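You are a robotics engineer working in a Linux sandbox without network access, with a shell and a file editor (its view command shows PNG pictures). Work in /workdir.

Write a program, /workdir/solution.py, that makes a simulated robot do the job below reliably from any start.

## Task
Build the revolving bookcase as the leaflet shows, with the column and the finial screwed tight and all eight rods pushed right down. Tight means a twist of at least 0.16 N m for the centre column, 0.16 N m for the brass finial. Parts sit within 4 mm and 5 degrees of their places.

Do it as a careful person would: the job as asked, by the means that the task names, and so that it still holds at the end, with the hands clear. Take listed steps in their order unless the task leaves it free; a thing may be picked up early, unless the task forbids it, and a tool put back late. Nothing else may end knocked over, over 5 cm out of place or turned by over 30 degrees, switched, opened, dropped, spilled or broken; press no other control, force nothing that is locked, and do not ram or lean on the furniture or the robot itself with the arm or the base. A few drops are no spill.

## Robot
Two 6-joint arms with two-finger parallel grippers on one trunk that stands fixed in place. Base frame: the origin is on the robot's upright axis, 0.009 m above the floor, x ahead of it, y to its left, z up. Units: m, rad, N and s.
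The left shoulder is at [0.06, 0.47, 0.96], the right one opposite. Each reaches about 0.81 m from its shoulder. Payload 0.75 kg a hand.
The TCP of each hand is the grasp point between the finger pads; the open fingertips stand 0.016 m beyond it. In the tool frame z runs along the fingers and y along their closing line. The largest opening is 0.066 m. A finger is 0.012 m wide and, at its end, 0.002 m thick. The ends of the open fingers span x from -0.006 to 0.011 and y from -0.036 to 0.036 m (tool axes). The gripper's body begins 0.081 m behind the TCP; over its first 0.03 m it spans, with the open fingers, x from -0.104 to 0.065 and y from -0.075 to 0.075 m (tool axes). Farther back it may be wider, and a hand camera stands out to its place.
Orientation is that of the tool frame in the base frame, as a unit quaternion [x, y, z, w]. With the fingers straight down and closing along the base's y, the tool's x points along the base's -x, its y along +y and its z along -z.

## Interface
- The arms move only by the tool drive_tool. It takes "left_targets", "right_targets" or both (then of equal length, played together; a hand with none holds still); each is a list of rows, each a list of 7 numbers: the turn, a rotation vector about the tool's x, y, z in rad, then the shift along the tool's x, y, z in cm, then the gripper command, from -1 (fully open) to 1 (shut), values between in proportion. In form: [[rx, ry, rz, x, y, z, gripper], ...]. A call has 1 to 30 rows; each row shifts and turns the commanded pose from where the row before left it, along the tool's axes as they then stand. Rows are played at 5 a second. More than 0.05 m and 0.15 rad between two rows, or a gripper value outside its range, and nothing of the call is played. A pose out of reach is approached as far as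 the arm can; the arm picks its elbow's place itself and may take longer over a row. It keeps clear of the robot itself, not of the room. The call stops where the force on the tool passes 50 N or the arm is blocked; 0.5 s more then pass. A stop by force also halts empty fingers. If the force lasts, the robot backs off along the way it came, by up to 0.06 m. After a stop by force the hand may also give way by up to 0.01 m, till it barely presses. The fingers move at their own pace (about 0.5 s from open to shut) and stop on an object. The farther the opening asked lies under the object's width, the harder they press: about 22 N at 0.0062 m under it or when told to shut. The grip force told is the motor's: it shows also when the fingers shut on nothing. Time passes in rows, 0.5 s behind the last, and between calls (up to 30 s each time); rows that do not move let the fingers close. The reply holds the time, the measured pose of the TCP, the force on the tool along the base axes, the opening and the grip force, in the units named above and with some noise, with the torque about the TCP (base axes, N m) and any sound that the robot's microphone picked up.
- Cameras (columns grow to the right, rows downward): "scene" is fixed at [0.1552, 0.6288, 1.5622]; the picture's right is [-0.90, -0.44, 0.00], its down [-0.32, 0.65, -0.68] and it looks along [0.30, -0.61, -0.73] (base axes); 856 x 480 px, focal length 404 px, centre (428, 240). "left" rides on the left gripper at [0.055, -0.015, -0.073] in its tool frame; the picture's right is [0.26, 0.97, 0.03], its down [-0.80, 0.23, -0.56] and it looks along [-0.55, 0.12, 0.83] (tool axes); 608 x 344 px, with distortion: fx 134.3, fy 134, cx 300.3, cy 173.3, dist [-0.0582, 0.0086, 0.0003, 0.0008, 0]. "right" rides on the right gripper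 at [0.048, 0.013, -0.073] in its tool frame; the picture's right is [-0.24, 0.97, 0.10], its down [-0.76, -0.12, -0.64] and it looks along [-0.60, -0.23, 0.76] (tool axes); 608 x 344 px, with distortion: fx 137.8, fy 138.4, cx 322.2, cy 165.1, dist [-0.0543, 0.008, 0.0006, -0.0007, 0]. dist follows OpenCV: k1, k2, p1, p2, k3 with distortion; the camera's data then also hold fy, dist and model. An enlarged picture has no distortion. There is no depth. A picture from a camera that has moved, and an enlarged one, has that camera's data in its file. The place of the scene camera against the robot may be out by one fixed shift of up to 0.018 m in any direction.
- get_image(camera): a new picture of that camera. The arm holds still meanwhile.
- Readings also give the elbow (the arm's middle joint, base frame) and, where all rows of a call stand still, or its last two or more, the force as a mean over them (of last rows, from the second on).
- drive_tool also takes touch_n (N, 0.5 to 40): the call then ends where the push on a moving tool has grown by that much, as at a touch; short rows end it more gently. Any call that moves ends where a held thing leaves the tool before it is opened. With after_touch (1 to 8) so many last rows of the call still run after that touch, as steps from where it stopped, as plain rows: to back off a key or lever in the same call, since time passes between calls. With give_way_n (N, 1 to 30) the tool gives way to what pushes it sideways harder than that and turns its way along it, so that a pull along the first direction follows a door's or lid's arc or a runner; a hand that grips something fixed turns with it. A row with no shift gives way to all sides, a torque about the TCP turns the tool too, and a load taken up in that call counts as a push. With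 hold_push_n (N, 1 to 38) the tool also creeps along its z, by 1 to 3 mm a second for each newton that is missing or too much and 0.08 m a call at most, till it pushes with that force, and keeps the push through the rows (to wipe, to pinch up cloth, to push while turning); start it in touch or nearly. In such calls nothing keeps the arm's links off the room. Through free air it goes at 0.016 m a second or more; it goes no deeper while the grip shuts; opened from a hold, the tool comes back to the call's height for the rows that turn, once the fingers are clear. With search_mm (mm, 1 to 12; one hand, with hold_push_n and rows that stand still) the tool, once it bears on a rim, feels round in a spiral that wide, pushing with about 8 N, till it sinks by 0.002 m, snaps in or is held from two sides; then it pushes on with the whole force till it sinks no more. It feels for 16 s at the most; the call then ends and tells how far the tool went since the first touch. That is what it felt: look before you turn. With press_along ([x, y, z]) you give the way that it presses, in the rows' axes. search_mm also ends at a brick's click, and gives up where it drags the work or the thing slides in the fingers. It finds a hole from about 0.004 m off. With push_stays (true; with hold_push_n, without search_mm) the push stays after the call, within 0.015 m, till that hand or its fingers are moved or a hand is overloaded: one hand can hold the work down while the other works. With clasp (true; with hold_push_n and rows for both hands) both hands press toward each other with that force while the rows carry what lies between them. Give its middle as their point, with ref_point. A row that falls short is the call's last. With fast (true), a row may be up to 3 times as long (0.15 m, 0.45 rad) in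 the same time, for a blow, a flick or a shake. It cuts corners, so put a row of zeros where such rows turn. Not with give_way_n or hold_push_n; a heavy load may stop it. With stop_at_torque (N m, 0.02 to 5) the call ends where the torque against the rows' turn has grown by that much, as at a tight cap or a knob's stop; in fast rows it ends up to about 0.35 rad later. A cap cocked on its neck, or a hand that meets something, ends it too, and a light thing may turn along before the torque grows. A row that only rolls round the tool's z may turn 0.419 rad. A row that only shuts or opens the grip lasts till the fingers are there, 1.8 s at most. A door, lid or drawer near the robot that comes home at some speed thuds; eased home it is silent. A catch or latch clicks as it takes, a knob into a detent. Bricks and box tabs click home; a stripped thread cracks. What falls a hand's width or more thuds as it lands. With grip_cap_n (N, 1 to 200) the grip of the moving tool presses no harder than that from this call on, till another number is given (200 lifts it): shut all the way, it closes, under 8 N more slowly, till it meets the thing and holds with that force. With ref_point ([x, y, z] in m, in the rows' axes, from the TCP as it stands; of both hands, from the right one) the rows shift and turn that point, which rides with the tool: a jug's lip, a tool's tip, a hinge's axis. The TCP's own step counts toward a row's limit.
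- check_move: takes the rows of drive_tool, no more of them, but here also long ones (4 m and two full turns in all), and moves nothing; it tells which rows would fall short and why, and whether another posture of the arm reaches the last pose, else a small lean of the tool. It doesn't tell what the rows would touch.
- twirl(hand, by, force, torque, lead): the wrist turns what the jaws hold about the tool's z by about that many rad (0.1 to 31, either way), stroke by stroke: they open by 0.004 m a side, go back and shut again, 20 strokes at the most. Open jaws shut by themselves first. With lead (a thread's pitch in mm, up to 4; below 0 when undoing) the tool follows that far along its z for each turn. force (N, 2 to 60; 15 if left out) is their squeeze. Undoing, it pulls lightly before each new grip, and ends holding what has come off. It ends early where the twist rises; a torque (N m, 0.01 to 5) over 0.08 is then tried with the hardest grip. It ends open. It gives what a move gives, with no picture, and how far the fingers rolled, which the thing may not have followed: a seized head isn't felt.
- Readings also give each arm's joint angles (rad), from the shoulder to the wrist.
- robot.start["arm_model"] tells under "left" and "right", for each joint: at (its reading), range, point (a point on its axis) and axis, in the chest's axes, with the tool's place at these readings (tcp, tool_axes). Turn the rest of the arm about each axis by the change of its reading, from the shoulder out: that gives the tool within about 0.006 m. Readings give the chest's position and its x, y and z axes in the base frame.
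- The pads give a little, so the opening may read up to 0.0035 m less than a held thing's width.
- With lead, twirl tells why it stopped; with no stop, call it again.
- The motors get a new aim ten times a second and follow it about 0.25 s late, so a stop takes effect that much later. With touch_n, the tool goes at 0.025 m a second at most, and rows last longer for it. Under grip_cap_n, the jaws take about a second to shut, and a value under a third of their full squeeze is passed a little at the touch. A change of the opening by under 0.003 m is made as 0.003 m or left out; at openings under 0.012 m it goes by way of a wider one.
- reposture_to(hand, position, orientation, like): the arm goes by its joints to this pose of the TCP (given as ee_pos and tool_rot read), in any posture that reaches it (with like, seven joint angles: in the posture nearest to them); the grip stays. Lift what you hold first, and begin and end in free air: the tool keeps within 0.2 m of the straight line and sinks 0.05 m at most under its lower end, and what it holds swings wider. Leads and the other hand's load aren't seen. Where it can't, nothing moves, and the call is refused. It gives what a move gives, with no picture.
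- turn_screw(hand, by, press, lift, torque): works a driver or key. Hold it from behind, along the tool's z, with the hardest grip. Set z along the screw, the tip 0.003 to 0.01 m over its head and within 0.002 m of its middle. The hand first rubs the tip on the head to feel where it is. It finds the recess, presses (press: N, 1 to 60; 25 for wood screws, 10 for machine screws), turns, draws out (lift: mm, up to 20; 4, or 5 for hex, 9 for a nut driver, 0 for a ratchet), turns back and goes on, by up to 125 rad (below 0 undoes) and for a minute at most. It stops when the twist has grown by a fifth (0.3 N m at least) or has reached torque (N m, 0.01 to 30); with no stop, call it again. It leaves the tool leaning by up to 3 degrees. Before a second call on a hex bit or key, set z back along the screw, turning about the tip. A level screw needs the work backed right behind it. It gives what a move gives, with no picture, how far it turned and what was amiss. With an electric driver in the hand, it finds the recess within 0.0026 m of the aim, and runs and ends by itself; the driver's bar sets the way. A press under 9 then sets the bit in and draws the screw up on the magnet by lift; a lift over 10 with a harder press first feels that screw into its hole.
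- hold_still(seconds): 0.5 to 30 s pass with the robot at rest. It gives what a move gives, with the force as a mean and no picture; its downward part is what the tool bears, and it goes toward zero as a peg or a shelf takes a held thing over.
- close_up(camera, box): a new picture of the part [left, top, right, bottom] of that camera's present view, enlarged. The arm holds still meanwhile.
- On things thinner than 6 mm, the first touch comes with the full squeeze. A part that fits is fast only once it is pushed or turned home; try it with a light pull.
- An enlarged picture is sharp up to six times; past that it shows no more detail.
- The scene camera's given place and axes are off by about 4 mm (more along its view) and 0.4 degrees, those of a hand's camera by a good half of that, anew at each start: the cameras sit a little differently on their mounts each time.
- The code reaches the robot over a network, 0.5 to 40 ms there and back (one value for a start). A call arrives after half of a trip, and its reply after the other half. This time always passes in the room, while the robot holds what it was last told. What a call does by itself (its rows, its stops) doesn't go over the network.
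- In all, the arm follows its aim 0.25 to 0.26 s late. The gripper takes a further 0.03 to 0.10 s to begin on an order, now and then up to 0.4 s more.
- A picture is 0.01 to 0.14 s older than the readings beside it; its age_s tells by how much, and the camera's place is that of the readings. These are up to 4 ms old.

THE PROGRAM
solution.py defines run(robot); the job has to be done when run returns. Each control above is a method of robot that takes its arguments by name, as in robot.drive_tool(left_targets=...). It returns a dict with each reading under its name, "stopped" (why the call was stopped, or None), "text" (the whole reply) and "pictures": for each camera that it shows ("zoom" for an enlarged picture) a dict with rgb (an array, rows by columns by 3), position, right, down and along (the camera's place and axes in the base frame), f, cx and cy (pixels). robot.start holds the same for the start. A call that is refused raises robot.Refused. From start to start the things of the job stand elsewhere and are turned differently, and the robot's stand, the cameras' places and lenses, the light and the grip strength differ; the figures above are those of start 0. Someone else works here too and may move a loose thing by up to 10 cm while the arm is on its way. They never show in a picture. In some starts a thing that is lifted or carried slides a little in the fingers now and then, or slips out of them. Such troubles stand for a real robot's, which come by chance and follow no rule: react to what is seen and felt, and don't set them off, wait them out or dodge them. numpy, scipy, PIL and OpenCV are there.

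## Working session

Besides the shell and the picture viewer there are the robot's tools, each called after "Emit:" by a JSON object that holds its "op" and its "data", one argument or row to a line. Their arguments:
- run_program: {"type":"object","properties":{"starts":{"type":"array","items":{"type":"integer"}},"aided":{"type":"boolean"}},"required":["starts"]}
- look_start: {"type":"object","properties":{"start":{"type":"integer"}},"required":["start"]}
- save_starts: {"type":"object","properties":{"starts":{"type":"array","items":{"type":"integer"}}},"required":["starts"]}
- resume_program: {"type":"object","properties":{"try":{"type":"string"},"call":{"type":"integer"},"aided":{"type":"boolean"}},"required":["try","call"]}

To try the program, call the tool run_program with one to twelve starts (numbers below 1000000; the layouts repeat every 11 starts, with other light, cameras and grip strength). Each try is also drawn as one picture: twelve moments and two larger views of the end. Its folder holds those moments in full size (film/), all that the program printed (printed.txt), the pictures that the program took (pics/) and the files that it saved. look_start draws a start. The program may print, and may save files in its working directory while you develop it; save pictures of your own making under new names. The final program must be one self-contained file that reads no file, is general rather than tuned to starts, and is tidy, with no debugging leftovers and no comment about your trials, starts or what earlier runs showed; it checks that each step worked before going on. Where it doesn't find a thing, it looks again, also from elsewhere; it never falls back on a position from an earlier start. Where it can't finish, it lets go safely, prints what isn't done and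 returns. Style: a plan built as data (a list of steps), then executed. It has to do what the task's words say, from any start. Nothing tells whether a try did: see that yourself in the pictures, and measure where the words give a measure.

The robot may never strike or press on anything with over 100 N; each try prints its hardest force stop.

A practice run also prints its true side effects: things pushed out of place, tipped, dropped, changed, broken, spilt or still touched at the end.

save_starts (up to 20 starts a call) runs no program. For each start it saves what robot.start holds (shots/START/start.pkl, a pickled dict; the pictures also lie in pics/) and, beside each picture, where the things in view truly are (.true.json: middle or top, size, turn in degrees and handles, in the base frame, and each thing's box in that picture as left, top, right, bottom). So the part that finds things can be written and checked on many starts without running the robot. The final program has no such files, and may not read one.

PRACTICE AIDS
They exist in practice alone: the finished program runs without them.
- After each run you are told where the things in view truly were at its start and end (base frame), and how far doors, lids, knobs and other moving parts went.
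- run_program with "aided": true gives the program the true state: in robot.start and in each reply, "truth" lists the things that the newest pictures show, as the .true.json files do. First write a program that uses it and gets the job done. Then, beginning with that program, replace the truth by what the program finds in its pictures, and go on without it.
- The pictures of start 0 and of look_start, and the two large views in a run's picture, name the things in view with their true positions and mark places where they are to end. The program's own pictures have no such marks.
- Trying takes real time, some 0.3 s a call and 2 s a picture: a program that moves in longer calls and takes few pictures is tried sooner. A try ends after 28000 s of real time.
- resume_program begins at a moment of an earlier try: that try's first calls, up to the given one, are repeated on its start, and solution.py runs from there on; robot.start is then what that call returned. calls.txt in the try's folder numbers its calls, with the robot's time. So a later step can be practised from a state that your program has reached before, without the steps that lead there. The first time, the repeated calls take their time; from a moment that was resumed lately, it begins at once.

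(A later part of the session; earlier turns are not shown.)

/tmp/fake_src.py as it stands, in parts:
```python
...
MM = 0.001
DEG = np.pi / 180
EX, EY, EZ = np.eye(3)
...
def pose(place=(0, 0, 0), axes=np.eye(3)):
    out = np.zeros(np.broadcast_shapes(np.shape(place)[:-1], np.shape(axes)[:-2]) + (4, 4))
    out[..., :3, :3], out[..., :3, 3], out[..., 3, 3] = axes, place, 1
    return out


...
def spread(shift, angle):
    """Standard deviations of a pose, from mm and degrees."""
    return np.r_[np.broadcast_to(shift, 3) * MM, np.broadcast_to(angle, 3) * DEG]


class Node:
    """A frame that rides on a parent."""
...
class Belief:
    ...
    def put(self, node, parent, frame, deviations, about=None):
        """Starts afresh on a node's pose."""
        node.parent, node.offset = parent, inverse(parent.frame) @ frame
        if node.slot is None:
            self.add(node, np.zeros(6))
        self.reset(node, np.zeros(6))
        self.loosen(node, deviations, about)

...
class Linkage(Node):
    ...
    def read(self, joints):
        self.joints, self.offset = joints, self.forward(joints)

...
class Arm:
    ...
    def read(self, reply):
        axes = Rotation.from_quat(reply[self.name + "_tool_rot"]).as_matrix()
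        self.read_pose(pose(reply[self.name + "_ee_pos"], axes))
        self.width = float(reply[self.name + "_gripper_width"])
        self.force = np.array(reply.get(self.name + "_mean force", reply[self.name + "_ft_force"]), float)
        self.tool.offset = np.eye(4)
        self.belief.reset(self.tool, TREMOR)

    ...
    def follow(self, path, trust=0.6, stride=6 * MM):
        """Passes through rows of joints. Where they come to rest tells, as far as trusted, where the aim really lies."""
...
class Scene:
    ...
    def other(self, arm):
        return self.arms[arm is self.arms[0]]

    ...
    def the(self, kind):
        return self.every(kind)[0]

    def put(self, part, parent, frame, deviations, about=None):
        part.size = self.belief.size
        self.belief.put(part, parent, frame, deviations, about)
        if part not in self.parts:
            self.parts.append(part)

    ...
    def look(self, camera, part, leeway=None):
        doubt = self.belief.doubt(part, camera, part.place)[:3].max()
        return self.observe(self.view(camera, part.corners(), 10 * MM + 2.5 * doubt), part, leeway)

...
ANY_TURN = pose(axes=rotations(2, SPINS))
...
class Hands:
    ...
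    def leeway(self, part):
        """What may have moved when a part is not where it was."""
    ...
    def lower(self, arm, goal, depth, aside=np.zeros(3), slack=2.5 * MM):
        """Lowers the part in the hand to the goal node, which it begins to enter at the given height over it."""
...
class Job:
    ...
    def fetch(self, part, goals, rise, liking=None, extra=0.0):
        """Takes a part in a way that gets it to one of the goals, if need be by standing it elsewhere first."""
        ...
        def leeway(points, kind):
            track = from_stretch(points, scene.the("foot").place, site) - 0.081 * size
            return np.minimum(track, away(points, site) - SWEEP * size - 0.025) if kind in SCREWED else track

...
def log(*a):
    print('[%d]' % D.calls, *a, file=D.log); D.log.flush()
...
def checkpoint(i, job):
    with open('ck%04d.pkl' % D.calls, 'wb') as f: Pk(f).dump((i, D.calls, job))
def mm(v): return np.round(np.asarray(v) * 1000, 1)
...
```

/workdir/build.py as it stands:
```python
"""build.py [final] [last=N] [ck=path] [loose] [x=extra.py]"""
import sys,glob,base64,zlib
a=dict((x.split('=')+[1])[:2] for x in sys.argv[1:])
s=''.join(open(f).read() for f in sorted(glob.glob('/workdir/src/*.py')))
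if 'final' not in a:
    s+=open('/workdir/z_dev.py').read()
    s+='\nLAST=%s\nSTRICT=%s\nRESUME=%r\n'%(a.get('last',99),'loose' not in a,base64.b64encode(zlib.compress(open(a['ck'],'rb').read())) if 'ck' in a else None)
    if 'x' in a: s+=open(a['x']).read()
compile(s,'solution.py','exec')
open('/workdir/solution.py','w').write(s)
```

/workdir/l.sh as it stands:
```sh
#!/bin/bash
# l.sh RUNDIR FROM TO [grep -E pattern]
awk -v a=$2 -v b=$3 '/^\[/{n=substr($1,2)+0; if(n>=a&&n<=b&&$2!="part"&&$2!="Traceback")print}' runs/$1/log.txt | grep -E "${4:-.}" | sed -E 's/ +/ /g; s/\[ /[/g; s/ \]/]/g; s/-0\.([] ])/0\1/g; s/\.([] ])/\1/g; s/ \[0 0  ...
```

Emit:
{"op": "run_program", "data": {
  "starts": [0,8]
}}

```text
start 0: the program ran to its end; ended at 677 s after 421 calls; force stops 0; side effects: none; picture: runs/018_start0/film.png
truly, at the start (base frame, m): bookcase foot middle [0.53, -0.109, 0.774], turned 161.0 degrees; bearing ring middle [0.274, -0.015, 0.735], turned -139.0 degrees; grooved shelf middle [0.351, 0.274, 0.75], turned -85.0 degrees; partition middle [0.539, 0.309, 0.815], turned -80.0 degrees; partition middle [0.585, 0.318, 0.815], turned -80.0 degrees; partition middle [0.563, 0.175, 0.815], turned -80.0 degrees; partition middle [0.609, 0.183, 0.815], turned -80.0 degrees; top board middle [0.333, -0.352, 0.744], turned -92.0 degrees; gallery rod middle [0.514, -0.269, 0.828], turned -77.0 degrees; gallery rod middle [0.558, -0.259, 0.828], turned -77.0 degrees; gallery rod middle [0.525, -0.316, 0.828], turned -77.0 degrees; gallery rod middle [0.569, -0.306, 0.828], turned -77.0 degrees; gallery rod middle [0.537, -0.364, 0.828], turned -77.0 degrees; gallery rod middle [0.58, -0.354, 0.828], turned -77.0 degrees; gallery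 rod middle [0.548, -0.412, 0.828], turned -77.0 degrees; gallery rod middle [0.591, -0.401, 0.828], turned -77.0 degrees
truly, at the end (base frame, m): bookcase foot middle [0.344, 0.03, 0.774], turned 160.0 degrees; bearing ring middle [0.344, 0.03, 0.761], turned -138.0 degrees; grooved shelf middle [0.344, 0.029, 0.785], turned -121.0 degrees; partition middle [0.539, 0.309, 0.815], turned -80.0 degrees; partition middle [0.585, 0.318, 0.815], turned -80.0 degrees; partition middle [0.563, 0.175, 0.815], turned -80.0 degrees; partition middle [0.609, 0.183, 0.815], turned -80.0 degrees; top board middle [0.333, -0.352, 0.744], turned -92.0 degrees; gallery rod middle [0.514, -0.269, 0.828], turned -77.0 degrees; gallery rod middle [0.558, -0.259, 0.828], turned -77.0 degrees; gallery rod middle [0.525, -0.316, 0.828], turned -77.0 degrees; gallery rod middle [0.569, -0.306, 0.828], turned -77.0 degrees; gallery rod middle [0.537, -0.364, 0.828], turned -77.0 degrees; gallery rod middle [0.58, -0.354, 0.828], turned -77.0 degrees; gallery rod middle [0.548, -0.412, 0.828], turned -77.0 degrees; gallery rod middle [0.591, -0.401, 0.828], turned -77.0 degrees

start 8: the program ran to its end; ended at 500 s after 310 calls; force stops 0; side effects: none; picture: runs/018_start8/film.png
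truly, at the start (base frame, m): bookcase foot middle [0.536, -0.03, 0.784], turned -30.0 degrees; bearing ring middle [0.336, -0.144, 0.745], turned -148.0 degrees; grooved shelf middle [0.346, 0.267, 0.76], turned -90.0 degrees; partition middle [0.523, 0.365, 0.826], turned -88.0 degrees; partition middle [0.571, 0.366, 0.826], turned -88.0 degrees; partition middle [0.527, 0.225, 0.826], turned -88.0 degrees; partition middle [0.575, 0.226, 0.826], turned -88.0 degrees; top board middle [0.328, -0.32, 0.754], turned -86.0 degrees; gallery rod middle [0.498, -0.233, 0.84], turned -77.0 degrees; gallery rod middle [0.543, -0.223, 0.84], turned -77.0 degrees; gallery rod middle [0.509, -0.282, 0.84], turned -77.0 degrees; gallery rod middle [0.554, -0.272, 0.84], turned -77.0 degrees; gallery rod middle [0.52, -0.331, 0.84], turned -77.0 degrees; gallery rod middle [0.565, -0.321, 0.84], turned -77.0 degrees; gallery rod middle [0.531, -0.379, 0.84], turned -77.0 degrees; gallery rod middle [0.576, -0.369, 0.84], turned -77.0 degrees
truly, at the end (base frame, m): bookcase foot middle [0.349, 0.036, 0.784], turned -29.0 degrees; bearing ring middle [0.349, 0.036, 0.771], turned -148.0 degrees; grooved shelf middle [0.349, 0.035, 0.796], turned -120.0 degrees; partition middle [0.523, 0.365, 0.826], turned -88.0 degrees; partition middle [0.571, 0.366, 0.826], turned -88.0 degrees; partition middle [0.527, 0.225, 0.826], turned -88.0 degrees; partition middle [0.575, 0.226, 0.826], turned -88.0 degrees; top board middle [0.328, -0.32, 0.754], turned -86.0 degrees; gallery rod middle [0.498, -0.233, 0.84], turned -77.0 degrees; gallery rod middle [0.543, -0.223, 0.84], turned -77.0 degrees; gallery rod middle [0.509, -0.282, 0.84], turned -77.0 degrees; gallery rod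 middle [0.554, -0.272, 0.84], turned -77.0 degrees; gallery rod middle [0.52, -0.331, 0.84], turned -77.0 degrees; gallery rod middle [0.565, -0.321, 0.84], turned -77.0 degrees; gallery rod middle [0.531, -0.379, 0.84], turned -77.0 degrees; gallery rod middle [0.576, -0.369, 0.84], turned -77.0 degrees
```

```bash
cd /workdir; ls runs/018_start*/ck* | tr '\n' ' '; ./l.sh 018_start0 100 421 "sink|trim|STEP|!|jaws" | sed -E 's/ F \[.*//; s/\{.swinging.: True\}/sw/' | cut -c1-110; cat > exp/x3.py <<'EOF'
def extra(job):
    s=job.scene;part,host=s.the('column'),s.the('foot');H=job.hands
    seats = pose(74 * MM * host.size * EZ) @ ANY_TURN
    move = job.fetch(part, host.frame @ seats, 35 * MM, plumb);a=move.arm
    goal = Node(seats[move.choice], host)
    H.lower(a, goal, 13 * MM * host.size, slack=15*MM)
    log('height',mm(part.place-goal.place));job.tmp=(move,goal);checkpoint(6,job)
    a.follow([a.joints+np.eye(6)[1]*0.001],0)
    for i in range(8):
        r=job.robot.twirl(hand=a.name,by=6.28,force=20,torque=0.25,lead=1.5);a.read(r);a.aim=a.joints
        log('q',a.joints/DEG,'tool',mm(a.tool.place-goal.place),'w',mm(a.width),'F',a.force,r[a.name+'_wrist_torque'])
        s.put(part,host,pose(goal.place+(part.place-goal.place)*EZ),spread([.5,.5,2],1));a.load=None
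        s.look(s.other(a).camera,part);s.look(s.camera,part);s.look(s.camera,s.the('shelf'),H.leeway(s.the('shelf')))
        log('height',mm(part.place-goal.place),'shelf',s.the('shelf').yaw/DEG)
        if r['stopped']: break
EOF
python3 build.py ck=runs/018_start8/ck0310.pkl last=6 x=exp/x3.py
```

```text
runs/018_start0/ck0000.pkl runs/018_start0/ck0019.pkl runs/018_start0/ck0122.pkl runs/018_start0/ck0224.pkl runs/018_start0/ck0251.pkl runs/018_start0/ck0328.pkl runs/018_start0/ck0421.pkl runs/018_start8/ck0000.pkl runs/018_start8/ck0017.pkl runs/018_start8/ck0117.pkl runs/018_start8/ck0180.pkl runs/018_start8/ck0207.pkl runs/018_start8/ck0260.pkl runs/018_start8/ck0310.pkl [122] STEP 2 make room t 192 cpu 18
[131] trim 2 off [-.9 .1 -1.2]
[132] jaws left 29.3 moved [.5 .2 .1]
[143] sink False {} miss [-.7 .4 -7.1] push -1 [0, -1, 5]
[145] jaws left 58.3 moved [.2 -.3 -.4]
[159] trim 3 off [-.2 .2 -1.3]
[160] jaws right 28.4 moved [.1 .1 0]
[169] sink False {} miss [-1.4 -2 -5.9] push -2 [2, 18]
[171] jaws right 54.5 moved [0 .1 0]
[182] trim 1 off [.2 -.6 .1]
[183] jaws left 28.4 moved [.3 -.9 -.4]
[194] sink False {} miss [-1.9 .3 -5.7] push -2 [1, 8]
[196] jaws left 54.5 moved
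[209] trim 2 off [.1 .4 .6]
[210] jaws right 39.3 moved [.2 0 .1]
[220] sink False {} miss [-2.4 -4.8 -5.4] push 1 [0, 1, 8]
[222] jaws right 64.3 moved
[224] STEP 3 foot within reach t 400 cpu 23
[231] trim 1 off [.6 -.1 .7]
[232] jaws right 11.3 moved [-.2 .2 -.1]
[249] jaws right 44.3 moved [1.9 -1.5 -.2]
[251] STEP 4 ring on the spindle t 449 cpu 24
[258] trim 1 off [-.2 -.1 -.7]
[259] jaws right 39.3 moved [.3 .4 0]
[289] trim 12 off [.4 1.2 4.4]
[291] sink True sw miss [1.4 -.3 1.5] push 0 [0, -1]
[293] sink False {} miss [-.8 -1.9 -52.3] push -1 [-2, 8]
[310] trim 4 off [.6 1.9 8.5]
[315] sink True sw miss [.7 1.3 7.8] push -1 [0, 3, 4, 6, 1]
[321] sink False {} miss [-.7 -1.5 -4] push 1 [0, 1, 1, 3, 6, 11]
[326] jaws right 64.1 moved [-.2 .1 0]
[328] STEP 5 shelf on the spindle t 556 cpu 25
[339] trim 2 off [-1.1 1.1 -1.3]
[340] jaws left 36.9 moved [-.1 0 0]
[365] trim 5 off [.8 -1.4 6]
[367] sink True sw miss [.5 1.2 0] push -5 [-5, -6]
[371] sink False {} miss [-1.6 1.8 -30.1] push -6 [-5, -5, -4, 5]
[388] trim 7 off [1.4 -1.5 7.8]
[391] sink False sw miss [-1.6 2.5 -3.5] push -7 [-7, -2, 1]
[408] trim 5 off [.9 -1.4 6.6]
[410] sink True sw miss [0 1 -.2] push -7 [-5, -5]
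[414] sink False {} miss [-1.2 2.3 -5.2] push -5 [-1, -5, -3, 6]
[419] jaws left 63.8 moved [.3 -2 1.5]
```

Emit:
{"op": "resume_program", "data": {
  "try": "018_start8",
  "call": 310
}}

```text
start 8: the program ran to its end; ended at 767 s after 70 calls; force stops 0; side effects: rv column is still touched; picture: runs/019_start8/film.png
truly, at the start (base frame, m): bookcase foot middle [0.536, -0.03, 0.784], turned -30.0 degrees; bearing ring middle [0.336, -0.144, 0.745], turned -148.0 degrees; grooved shelf middle [0.346, 0.267, 0.76], turned -90.0 degrees; partition middle [0.523, 0.365, 0.826], turned -88.0 degrees; partition middle [0.571, 0.366, 0.826], turned -88.0 degrees; partition middle [0.527, 0.225, 0.826], turned -88.0 degrees; partition middle [0.575, 0.226, 0.826], turned -88.0 degrees; top board middle [0.328, -0.32, 0.754], turned -86.0 degrees; gallery rod middle [0.498, -0.233, 0.84], turned -77.0 degrees; gallery rod middle [0.543, -0.223, 0.84], turned -77.0 degrees; gallery rod middle [0.509, -0.282, 0.84], turned -77.0 degrees; gallery rod middle [0.554, -0.272, 0.84], turned -77.0 degrees; gallery rod middle [0.52, -0.331, 0.84], turned -77.0 degrees; gallery rod middle [0.565, -0.321, 0.84], turned -77.0 degrees; gallery rod middle [0.531, -0.379, 0.84], turned -77.0 degrees; gallery rod middle [0.576, -0.369, 0.84], turned -77.0 degrees
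truly, at the end (base frame, m): bookcase foot middle [0.349, 0.036, 0.784], turned -29.0 degrees; bearing ring middle [0.349, 0.036, 0.771], turned -148.0 degrees; grooved shelf middle [0.349, 0.035, 0.796], turned -120.0 degrees; partition middle [0.523, 0.365, 0.826], turned -88.0 degrees; partition middle [0.571, 0.366, 0.826], turned -88.0 degrees; partition middle [0.527, 0.225, 0.826], turned -88.0 degrees; partition middle [0.575, 0.226, 0.826], turned -88.0 degrees; top board middle [0.328, -0.32, 0.754], turned -86.0 degrees; gallery rod middle [0.498, -0.233, 0.84], turned -77.0 degrees; gallery rod middle [0.543, -0.223, 0.84], turned -77.0 degrees; gallery rod middle [0.509, -0.282, 0.84], turned -77.0 degrees; gallery rod middle [0.554, -0.272, 0.84], turned -77.0 degrees; gallery rod middle [0.52, -0.331, 0.84], turned -77.0 degrees; gallery rod middle [0.565, -0.321, 0.84], turned -77.0 degrees; gallery rod middle [0.531, -0.379, 0.84], turned -77.0 degrees; gallery rod middle [0.576, -0.369, 0.84], turned -77.0 degrees
```

```bash
cd /workdir && ./l.sh 019_start8 310 500 "sink|trim|height|\] q " | cut -c1-130; grep '!' runs/019_start8/log.txt | cut -c80-400
```

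```text
[312] travel left [432.2 439.7 939.5] miss [3 .9 1.2] q [-4 7 105 -2 68 -4] cpu .0
[318] trim 1 off [-.4 .5 -.9]
[324] travel left [345.2 36.6 973.4] miss [1.1 -2 7.4] q [-57 37 52 1 93 4] cpu .0
[347] trim 8 off [.3 -1.3 4.7]
[350] sink True {'swinging': True} miss [-1.2 .7 .7] push -3 [-1, 1, 0] F [.3 -.2 .1]
[352] sink False {} miss [-4.5 5.9 -11.6] push 0 [3, 17] F [.8 -1.4 16.7]
[355] height [-1.1 .4 11.1]
[357] q [-56.3 35.5 62.6 -.5 81.2 1.3] tool [.3 -1.4 113.6] w 66.1 F [-.9 1.5 -.8] [-.12, -.02, .0]
[360] height [0 0 -12.2] shelf -30.006917029691635
[361] q [-56.3 35.5 63.5 -.3 80.3 -.3] tool [0 -.5 108.2] w 49.9 F [1.7 -2.4 .3] [.02, .0, -.01]
[364] height [0 0 -12.2] shelf -30.003381341528065
[365] q [-56.4 35.5 64.8 -.3 78.7 -1.6] tool [-.4 -.4 101.7] w 48.1 F [-1.7 1.3 -1.6] [-.06, -.03, .01]
[368] height [0 0 -12.2] shelf -30.002832661076752
[369] q [-56.4 35.4 65.9 -.2 77.2 -2.5] tool [.1 -.6 96.8] w 66.1 F [1.6 -2.3 .6] [.1, .06, .0]
[372] height [0 0 -12.2] shelf -30.00238120243025
[373] q [-56.4 35.5 66.2 -.1 76.9 -4.2] tool [-.2 -.4 94.9] w 47.0 F [1.9 -2.6 .5] [.07, .05, .02]
[376] height [0 0 -12.2] shelf -30.004700019686037
[377] q [-56.4 35.5 66.4 -.2 76.8 -3.6] tool [-.2 .2 93.5] w 47.0 F [.2 -.2 1.5] [.06, .02, -.01]
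[380] height [0 0 -12.2] shelf -30.003867912966797
': 1.5} ['fingers rolled: 6.283', 'strokes: 4']
': 1.5} ['fingers rolled: 6.283', 'strokes: 4']
': 1.5} ['fingers rolled: 6.283', 'strokes: 4']
': 1.5} ['fingers rolled: 6.283', 'strokes: 4']
': 1.5} ['fingers rolled: 6.283', 'strokes: 4']
': 1.5} ['fingers rolled: 2.793', 'strokes: 4', 'stopped: the twist at the wrist rose to the torque asked for']
```

```bash
cd /workdir && ls && wc -l src/*.py && cat build.py && cat src/a_geom.py src/b_shapes.py
```

```text
build.py
ck
dev.py
ed.py
exp
fake.py
fake_extra.py
l.sh
mont.py
o.sh
pics
plans.sh
plot.py
runs
shots
show_truth.py
solution.py
src
start0
t1.py
t10.py
t11.py
t2.py
t3.py
t4.py
t5.py
t6.py
t7.py
t8.py
t9.py
tools.py
v
z_dev.py
  103 src/a_geom.py
  234 src/b_shapes.py
  176 src/b_tree.py
  264 src/c_vision.py
   78 src/d_kin.py
  199 src/e_arm.py
  156 src/f_scene.py
  173 src/g_plan.py
  222 src/h_hands.py
  169 src/i_job.py
 1774 total
"""build.py [final] [last=N] [ck=path] [loose] [x=extra.py]"""
import sys,glob,base64,zlib
a=dict((x.split('=')+[1])[:2] for x in sys.argv[1:])
s=''.join(open(f).read() for f in sorted(glob.glob('/workdir/src/*.py')))
if 'final' not in a:
    s+=open('/workdir/z_dev.py').read()
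    s+='\nLAST=%s\nSTRICT=%s\nRESUME=%r\n'%(a.get('last',99),'loose' not in a,base64.b64encode(zlib.compress(open(a['ck'],'rb').read())) if 'ck' in a else None)
    if 'x' in a: s+=open(a['x']).read()
compile(s,'solution.py','exec')
open('/workdir/solution.py','w').write(s)
"""Builds the revolving bookcase with two soft arms, guided by fitting part models to pictures."""
import copy
from collections import namedtuple

import cv2
import numpy as np
from scipy.spatial import ConvexHull
from scipy.spatial.transform import Rotation

MM = 0.001
DEG = np.pi / 180
EX, EY, EZ = np.eye(3)


# ---------------------------------------------------------------- geometry

def norm(v):
    return float(np.linalg.norm(v))


def unit(v):
    v = np.asarray(v, float)
    return v / np.maximum(np.linalg.norm(v, axis=-1, keepdims=True), 1e-12)


def turn(vector):
    return cv2.Rodrigues(np.asarray(vector, float))[0]


def turn_of(matrix):
    return Rotation.from_matrix(matrix).as_rotvec()


def pose(place=(0, 0, 0), axes=np.eye(3)):
    out = np.zeros(np.broadcast_shapes(np.shape(place)[:-1], np.shape(axes)[:-2]) + (4, 4))
    out[..., :3, :3], out[..., :3, 3], out[..., 3, 3] = axes, place, 1
    return out


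def upright(place, yaw=0.0):
    return pose(place, turn(EZ * yaw))


def inverse(frame):
    return pose(-frame[:3, :3].T @ frame[:3, 3], frame[:3, :3].T)


def apply(frame, points):
    return np.asarray(points, float) @ frame[:3, :3].T + frame[:3, 3]


def shifted(frame, shift):
    return pose(frame[..., :3, 3] + shift, frame[..., :3, :3])


def nudged(frame, step):
    """The frame shifted by step[:3] and turned about its own origin by step[3:], in world axes."""
    return pose(frame[:3, 3] + step[:3], turn(step[3:]) @ frame[:3, :3])


def gap(goal, frame):
    """The step that nudges the frame onto the goal."""
    return np.r_[goal[:3, 3] - frame[:3, 3], turn_of(goal[:3, :3] @ frame[:3, :3].T)]


def bearing(v):
    return float(np.arctan2(v[1], v[0]))


def heading(angle):
    return np.array([np.cos(angle), np.sin(angle), 0.0])


def wrap(angle, period=2 * np.pi):
    return (angle + period / 2) % period - period / 2


def level(v):
    return np.array([v[0], v[1], 0.0])


def away(points, place):
    return np.linalg.norm((points - place)[..., :2], axis=-1)


def tilt(frame):
    return float(np.arccos(np.clip(frame[2, 2], -1, 1)))


def swing(a, b):
    """The smallest rotation that takes the direction a to b."""
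    axis = np.cross(a, b)
    return turn(unit(axis) * np.arctan2(norm(axis), np.dot(a, b)))


def twist_of(matrix):
    """The part of a rotation that turns about the vertical."""
    return float(np.arctan2(matrix[1, 0] - matrix[0, 1], matrix[0, 0] + matrix[1, 1]))


def squared_up(columns):
    u, _, v = np.linalg.svd(np.array(columns, float).T)
    return u @ v


# ---------------------------------------------------------------- shapes (in mm, at nominal size)

RED, OAK, BRASS, IRON, STEEL, PINE, HOLLOW, HAND = range(8)
OUTLINE, CREASE, RIM = range(3)


def edge_rows(points, tangents, outward, kind, material):
    """Edge samples as rows: point, tangent, outward direction, kind of edge, material."""
    rows = np.empty((len(points), 11))
    rows[:, :3], rows[:, 3:6], rows[:, 6:9], rows[:, 9], rows[:, 10] = points, tangents, outward, kind, material
    return rows


def line_rows(a, b, outward, kind, material, spacing):
    count = int(np.clip(round(norm(b - a) / spacing), 0, 160))
    share = (np.arange(count) + 0.5) / max(count, 1)
    return edge_rows(a + share[:, None] * (b - a), unit(b - a), outward, kind, material)


def outside(excess):
    """Signed distance from a box, given by how much a point exceeds it along each axis."""
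    return np.linalg.norm(np.maximum(excess, 0), axis=-1) + np.minimum(excess.max(-1), 0)


class Block:
    """A box with bevelled edges."""

    def __init__(self, low, high, material, bevel=1.0):
        self.low, self.high = np.array(low, float), np.array(high, float)
        self.material, self.bevel = material, bevel

    def corners(self):
        return np.array([np.where([i & 1, i & 2, i & 4], self.high, self.low) for i in range(8)])

    def skin(self):
        ticks = [np.linspace(a, b, 2 + int((b - a) / 24)) for a, b in zip(self.low, self.high)]
        return np.stack(np.meshgrid(*ticks), -1).reshape(-1, 3)

    def distance(self, points):
        return outside(np.maximum(self.low - points, points - self.high))

    def edges(self, eye, spacing):
        middle, half = (self.low + self.high) / 2, (self.high - self.low) / 2 - self.bevel
        rows = []
        for k in range(3):
            along, first, second = np.roll(np.eye(3), -k, axis=0)
            for a, b in ((first, second), (first, -second), (-first, second), (-first, -second)):
                core = middle + (a + b) * half
                faces = int((eye - core) @ a > self.bevel) + int((eye - core) @ b > self.bevel)
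                if faces:
                    outward = unit(np.cross(along, eye - core))
                    outward *= np.sign(outward @ (a + b)) or 1
                    centre = core + self.bevel * (outward if faces == 1 else unit(a + b))
                    rows.append(line_rows(centre - along * half, centre + along * half, outward,
                                          OUTLINE if faces == 1 else CREASE, self.material, spacing))
        return rows

    def hit(self, eye, rays):
        rays = np.where(np.abs(rays) < 1e-12, 1e-12, rays)
        a, b = (self.low - eye) / rays, (self.high - eye) / rays
        near, far = np.minimum(a, b).max(1), np.maximum(a, b).min(1)
        return np.where((near < far) & (near > 0), near, np.inf), np.full(len(rays), self.material)


class Turned:
    """A solid of revolution about z; the profile lists radius, height and the material from there on."""

    def __init__(self, *profile):
        self.r, self.z, self.material = np.array(profile, float).T
        self.normal = unit(np.c_[np.diff(self.z), -np.diff(self.r)])

    def corners(self):
        ring = np.array([heading(a) for a in np.arange(8) * np.pi / 4])
        return np.concatenate([r * ring + z * EZ for r, z in zip(self.r, self.z)])

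    def skin(self):
        heights = np.linspace(self.z.min(), self.z.max(), 2 + int(np.ptp(self.z) / 15))[1:-1]
        return np.concatenate([self.corners(), heights[:, None] * EZ])

    def distance(self, points):
        flat = np.c_[np.hypot(points[:, 0], points[:, 1]), points[:, 2]][:, None]
        start, run = np.c_[self.r, self.z][:-1], np.c_[np.diff(self.r), np.diff(self.z)]
        share = np.clip(((flat - start) * run).sum(-1) / (run * run).sum(-1), 0, 1)
        nearest = np.linalg.norm(flat - start - share[..., None] * run, axis=-1).min(1)
        solid = self.material != HOLLOW
        return np.where(flat[:, 0, 0] < np.interp(points[:, 2], self.z[solid], self.r[solid], 0, 0), -nearest, nearest)

    def edges(self, eye, spacing):
        away, facing = max(norm(eye[:2]), 1e-6), bearing(eye)
        rows = []
        for i, (out, up) in enumerate(self.normal):
            if out > 0.05 and self.material[i] != HOLLOW:
                limit = (self.r[i] - up / out * (eye[2] - self.z[i])) / away
                for side in (1, -1) if abs(limit) < 1 else ():
                    radial = heading(facing + side * np.arccos(limit))
                    a, b = (self.r[j] * radial + self.z[j] * EZ for j in (i, i + 1))
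                    rows.append(line_rows(a, b, out * radial + up * EZ, OUTLINE, self.material[i], spacing))
            if i and self.r[i] > 0 and self.normal[i - 1, 0] * up - self.normal[i - 1, 1] * out > 0:
                rows.append(self.ridge(i, eye, spacing))
        return rows

    def ridge(self, i, eye, spacing):
        count = int(np.clip(2 * np.pi * self.r[i] / spacing, 8, 240))
        angle = np.arange(count) * 2 * np.pi / count
        radial = np.c_[np.cos(angle), np.sin(angle), np.zeros(count)]
        points = self.r[i] * radial + self.z[i] * EZ
        before, after = (out * radial + up * EZ for out, up in self.normal[i - 1:i + 1])
        first, second = (((eye - points) * n).sum(1) > 0 for n in (before, after))
        tangents = np.cross(EZ, radial)
        if self.material[i] == HOLLOW:
            return edge_rows(points, tangents, -radial, RIM, self.material[i - 1])[first]
        if self.material[i - 1] == HOLLOW:
            return edge_rows(points, tangents, -radial, RIM, self.material[i])[second]
        rows = edge_rows(points, tangents, before + after, np.where(first & second, CREASE, OUTLINE),
                         np.where(first, self.material[i - 1], self.material[i]))
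        return rows[first | second if self.normal[i - 1] @ self.normal[i] < 0.5 else first ^ second]

    def hit(self, eye, rays):
        out, up = self.normal.T
        r0, r1, z0, z1 = self.r[:-1], self.r[1:], self.z[:-1], self.z[1:]
        rise = np.where(np.abs(rays[:, 2:]) < 1e-12, 1e-12, rays[:, 2:])
        aa, ab, bb = (rays[:, :2] ** 2).sum(1)[:, None], (rays[:, :2] @ eye[:2])[:, None], eye[:2] @ eye[:2]
        flat = np.abs(out) < 0.02
        slope = -up / np.where(flat, 1, out)
        base = r0 + slope * (eye[2] - z0)
        a, b, c = aa - (slope * rise) ** 2, ab - base * slope * rise, bb - base ** 2
        with np.errstate(invalid="ignore", divide="ignore"):
            reach = np.where(flat, (z0 - eye[2]) / rise, (-b - np.sign(out) * np.sqrt(b * b - a * c)) / a)
            height, radius = eye[2] + reach * rise, np.sqrt(aa * reach ** 2 + 2 * ab * reach + bb)
            inside = np.where(flat, (radius - r0) * (radius - r1), (height - z0) * (height - z1)) <= 0
            reach = np.where(inside & (reach > 0), reach, np.inf)
        return reach.min(1), self.material[reach.argmin(1)]


class Recesses:
    """The dark mouths of a board's rod holes and grooves, repeated at each quarter turn."""

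    def __init__(self, hole_height, hole_radius, groove_height=None):
        self.hole_height, self.hole_radius, self.groove_height = hole_height, hole_radius, groove_height

    def edges(self, eye, spacing):
        if eye[2] < self.hole_height + 0.3 * norm(eye[:2]):
            return []
        count = int(np.clip(12 * self.hole_radius / spacing, 6, 20))
        radial = np.array([heading(a) for a in np.arange(count) * 2 * np.pi / count])
        mouth = self.hole_height * EZ + self.hole_radius * radial
        rows = [edge_rows(hole + mouth, np.cross(EZ, radial), -radial, RIM, RED) for hole in ROD_HOLES]
        for groove in GROOVES if self.groove_height else ():
            for side in (1, -1):
                for a, b, inward in (([-59, 4.4, 0], [59, 4.4, 0], -EY), ([60.5, -3, 0], [60.5, 3, 0], -EX)):
                    a, b = apply(groove, side * np.array([a, b])) + self.groove_height * EZ
                    rows.append(line_rows(a, b, groove[:3, :3] @ inward * side, RIM, RED, 1.5 * spacing))
        return rows


class Moved:
    """A shape away from the origin."""

    def __init__(self, shape, place):
        self.shape, self.place = shape, place

    def corners(self):
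        return self.shape.corners() + self.place

    def distance(self, points):
        return self.shape.distance(points - self.place)

    def edges(self, eye, spacing):
        return [rows + np.r_[self.place, np.zeros(8)] for rows in self.shape.edges(eye - self.place, spacing)]

    def hit(self, eye, rays):
        return self.shape.hit(eye - self.place, rays)


class Hull:
    """A convex piece of the robot, which only hides things."""

    def __init__(self, points):
        self.points, self.planes = np.array(points, float), ConvexHull(points).equations

    def corners(self):
        return self.points

    def hit(self, eye, rays):
        slope = rays @ self.planes[:, :3].T
        reach = -(self.planes @ np.r_[eye, 1]) / np.where(np.abs(slope) < 1e-12, 1e-12, slope)
        near, far = np.where(slope < 0, reach, 0).max(1), np.where(slope < 0, np.inf, reach).min(1)
        return np.where(near < far, near, np.inf), np.full(len(rays), HAND)


def finger(*sections):
    """A stretch of a finger from cross-sections: z, least x, greatest x, inner y, outer y."""
    return Hull([(x, y, z) for z, *span in sections for x in span[:2] for y in span[2:]])


QUARTERS = [upright((0, 0, 0), k * np.pi / 2) for k in range(4)]
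ROD_HOLES = np.array([apply(quarter, hole) for quarter in QUARTERS for hole in ([98.3, 57.1, 0], [98.3, 98.3, 0])])
GROOVES = [quarter @ pose([44.6, 25.7, 0]) for quarter in QUARTERS]
RACK_SLOTS = [pose([x, y, 6]) for x in (-69.6, 69.6) for y in (-24.2, 24.2)]
STAND_HOLES = [pose([x, y, 6]) for x in (-75, -25, 25, 75) for y in (-23, 23)]

SHAPES = {
    "foot": [Turned((0, 0, IRON), (80.5, 0, IRON), (80.5, 9.1, IRON), (54.7, 14.3, IRON), (22, 19, IRON), (22, 24, IRON),
                    (6, 24, STEEL), (6, 74, STEEL), (3.8, 75.5, STEEL), (3.8, 86, STEEL), (2.8, 87, STEEL), (0, 87, STEEL))],
    "ring": [Turned((6.4, 0, BRASS), (20, 0, BRASS), (21, 1, BRASS), (21, 9, BRASS), (20, 10, BRASS),
                    (6.4, 10, HOLLOW), (6.4, 0, HOLLOW))],
    "shelf": [Block([-110, -110, 0], [110, 110, 16.5], RED, 0.6),
              Turned((19, 16.5, RED), (19, 38.7, RED), (18, 39.7, RED), (6.3, 39.7, HOLLOW), (6.3, 16.5, HOLLOW))],
    "column": [Turned((3.9, 12, HOLLOW), (3.9, 0, RED), (17.8, 0, RED), (17.8, 15.1, RED), (13.7, 21.5, RED),
                      (15.6, 59.3, RED), (13.6, 98.3, RED), (17.7, 104.6, RED), (17.7, 129.3, RED), (5.8, 129.3, STEEL),
                      (5.8, 155, STEEL), (3.6, 156.5, STEEL), (3.6, 167, STEEL), (2.6, 168, STEEL), (0, 168, STEEL))],
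    "partition": [Block([-60.5, -4, 0], [60.5, 4, 160.5], OAK)],
    "top": [Block([-110, -110, 0], [110, 110, 10], RED, 0.6),
            Turned((18.7, 10, RED), (18.7, 26.3, RED), (17.7, 27.3, RED), (6.2, 27.3, HOLLOW), (6.2, 10, HOLLOW))],
    "rod": [Turned((0, 0, BRASS), (2.9, 0, BRASS), (2.9, 172, BRASS), (6.9, 172, BRASS), (6.9, 183, BRASS),
                   (5.5, 186, BRASS), (0, 188.2, BRASS))],
    "finial": [Turned((0, 0, BRASS), (14.8, 0, BRASS), (14.8, 11.4, BRASS), (11, 11.6, BRASS), (6, 15.9, BRASS),
                      (8.4, 22.4, BRASS), (1.5, 33, BRASS), (0, 33, BRASS))],
    "rack": [Block([-140.2, -41.8, 0], [140.2, 41.8, 30.6], PINE)],
    "stand": [Block([-100.5, -42.7, 0], [100.5, 42.7, 37.7], PINE)],
    "plinth": [Block([-400, -600, 785], [175, 600, 835], HAND)],
    "link": [Block([-36, -36, -30], [36, 36, 335], HAND)],
    "palm": [Block([-22, -76, -104], [22, 76, -71], HAND), Block([-116, -25, -140], [-30, 25, -95], HAND),
             Block([-36, -36, -200], [36, 36, -100], HAND)],
}
for side, name in ((1, "finger"), (-1, "thumb")):
    sections = np.array([(17, -3.5, 9.5, -0.7, 2), (-30, -20.5, 19.5, 4, 23), (-42, -25, 28, 5, 26),
                         (-56, -28, 29, 6.5, 26), (-75, -20, 20, 6.5, 26)]) * [1, 1, 1, side, side]
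    SHAPES[name] = [finger(*sections[:2]), finger(*sections[1:])]
HOLDERS = {"rack": ("partition", RACK_SLOTS), "stand": ("rod", STAND_HOLES)}
MARKS = {"shelf": [Recesses(16.5, 4.4, 16.3)], "top": [Recesses(9.5, 3.3)]}
CORNERS = {kind: np.concatenate([shape.corners() for shape in shapes]) for kind, shapes in SHAPES.items()}
```

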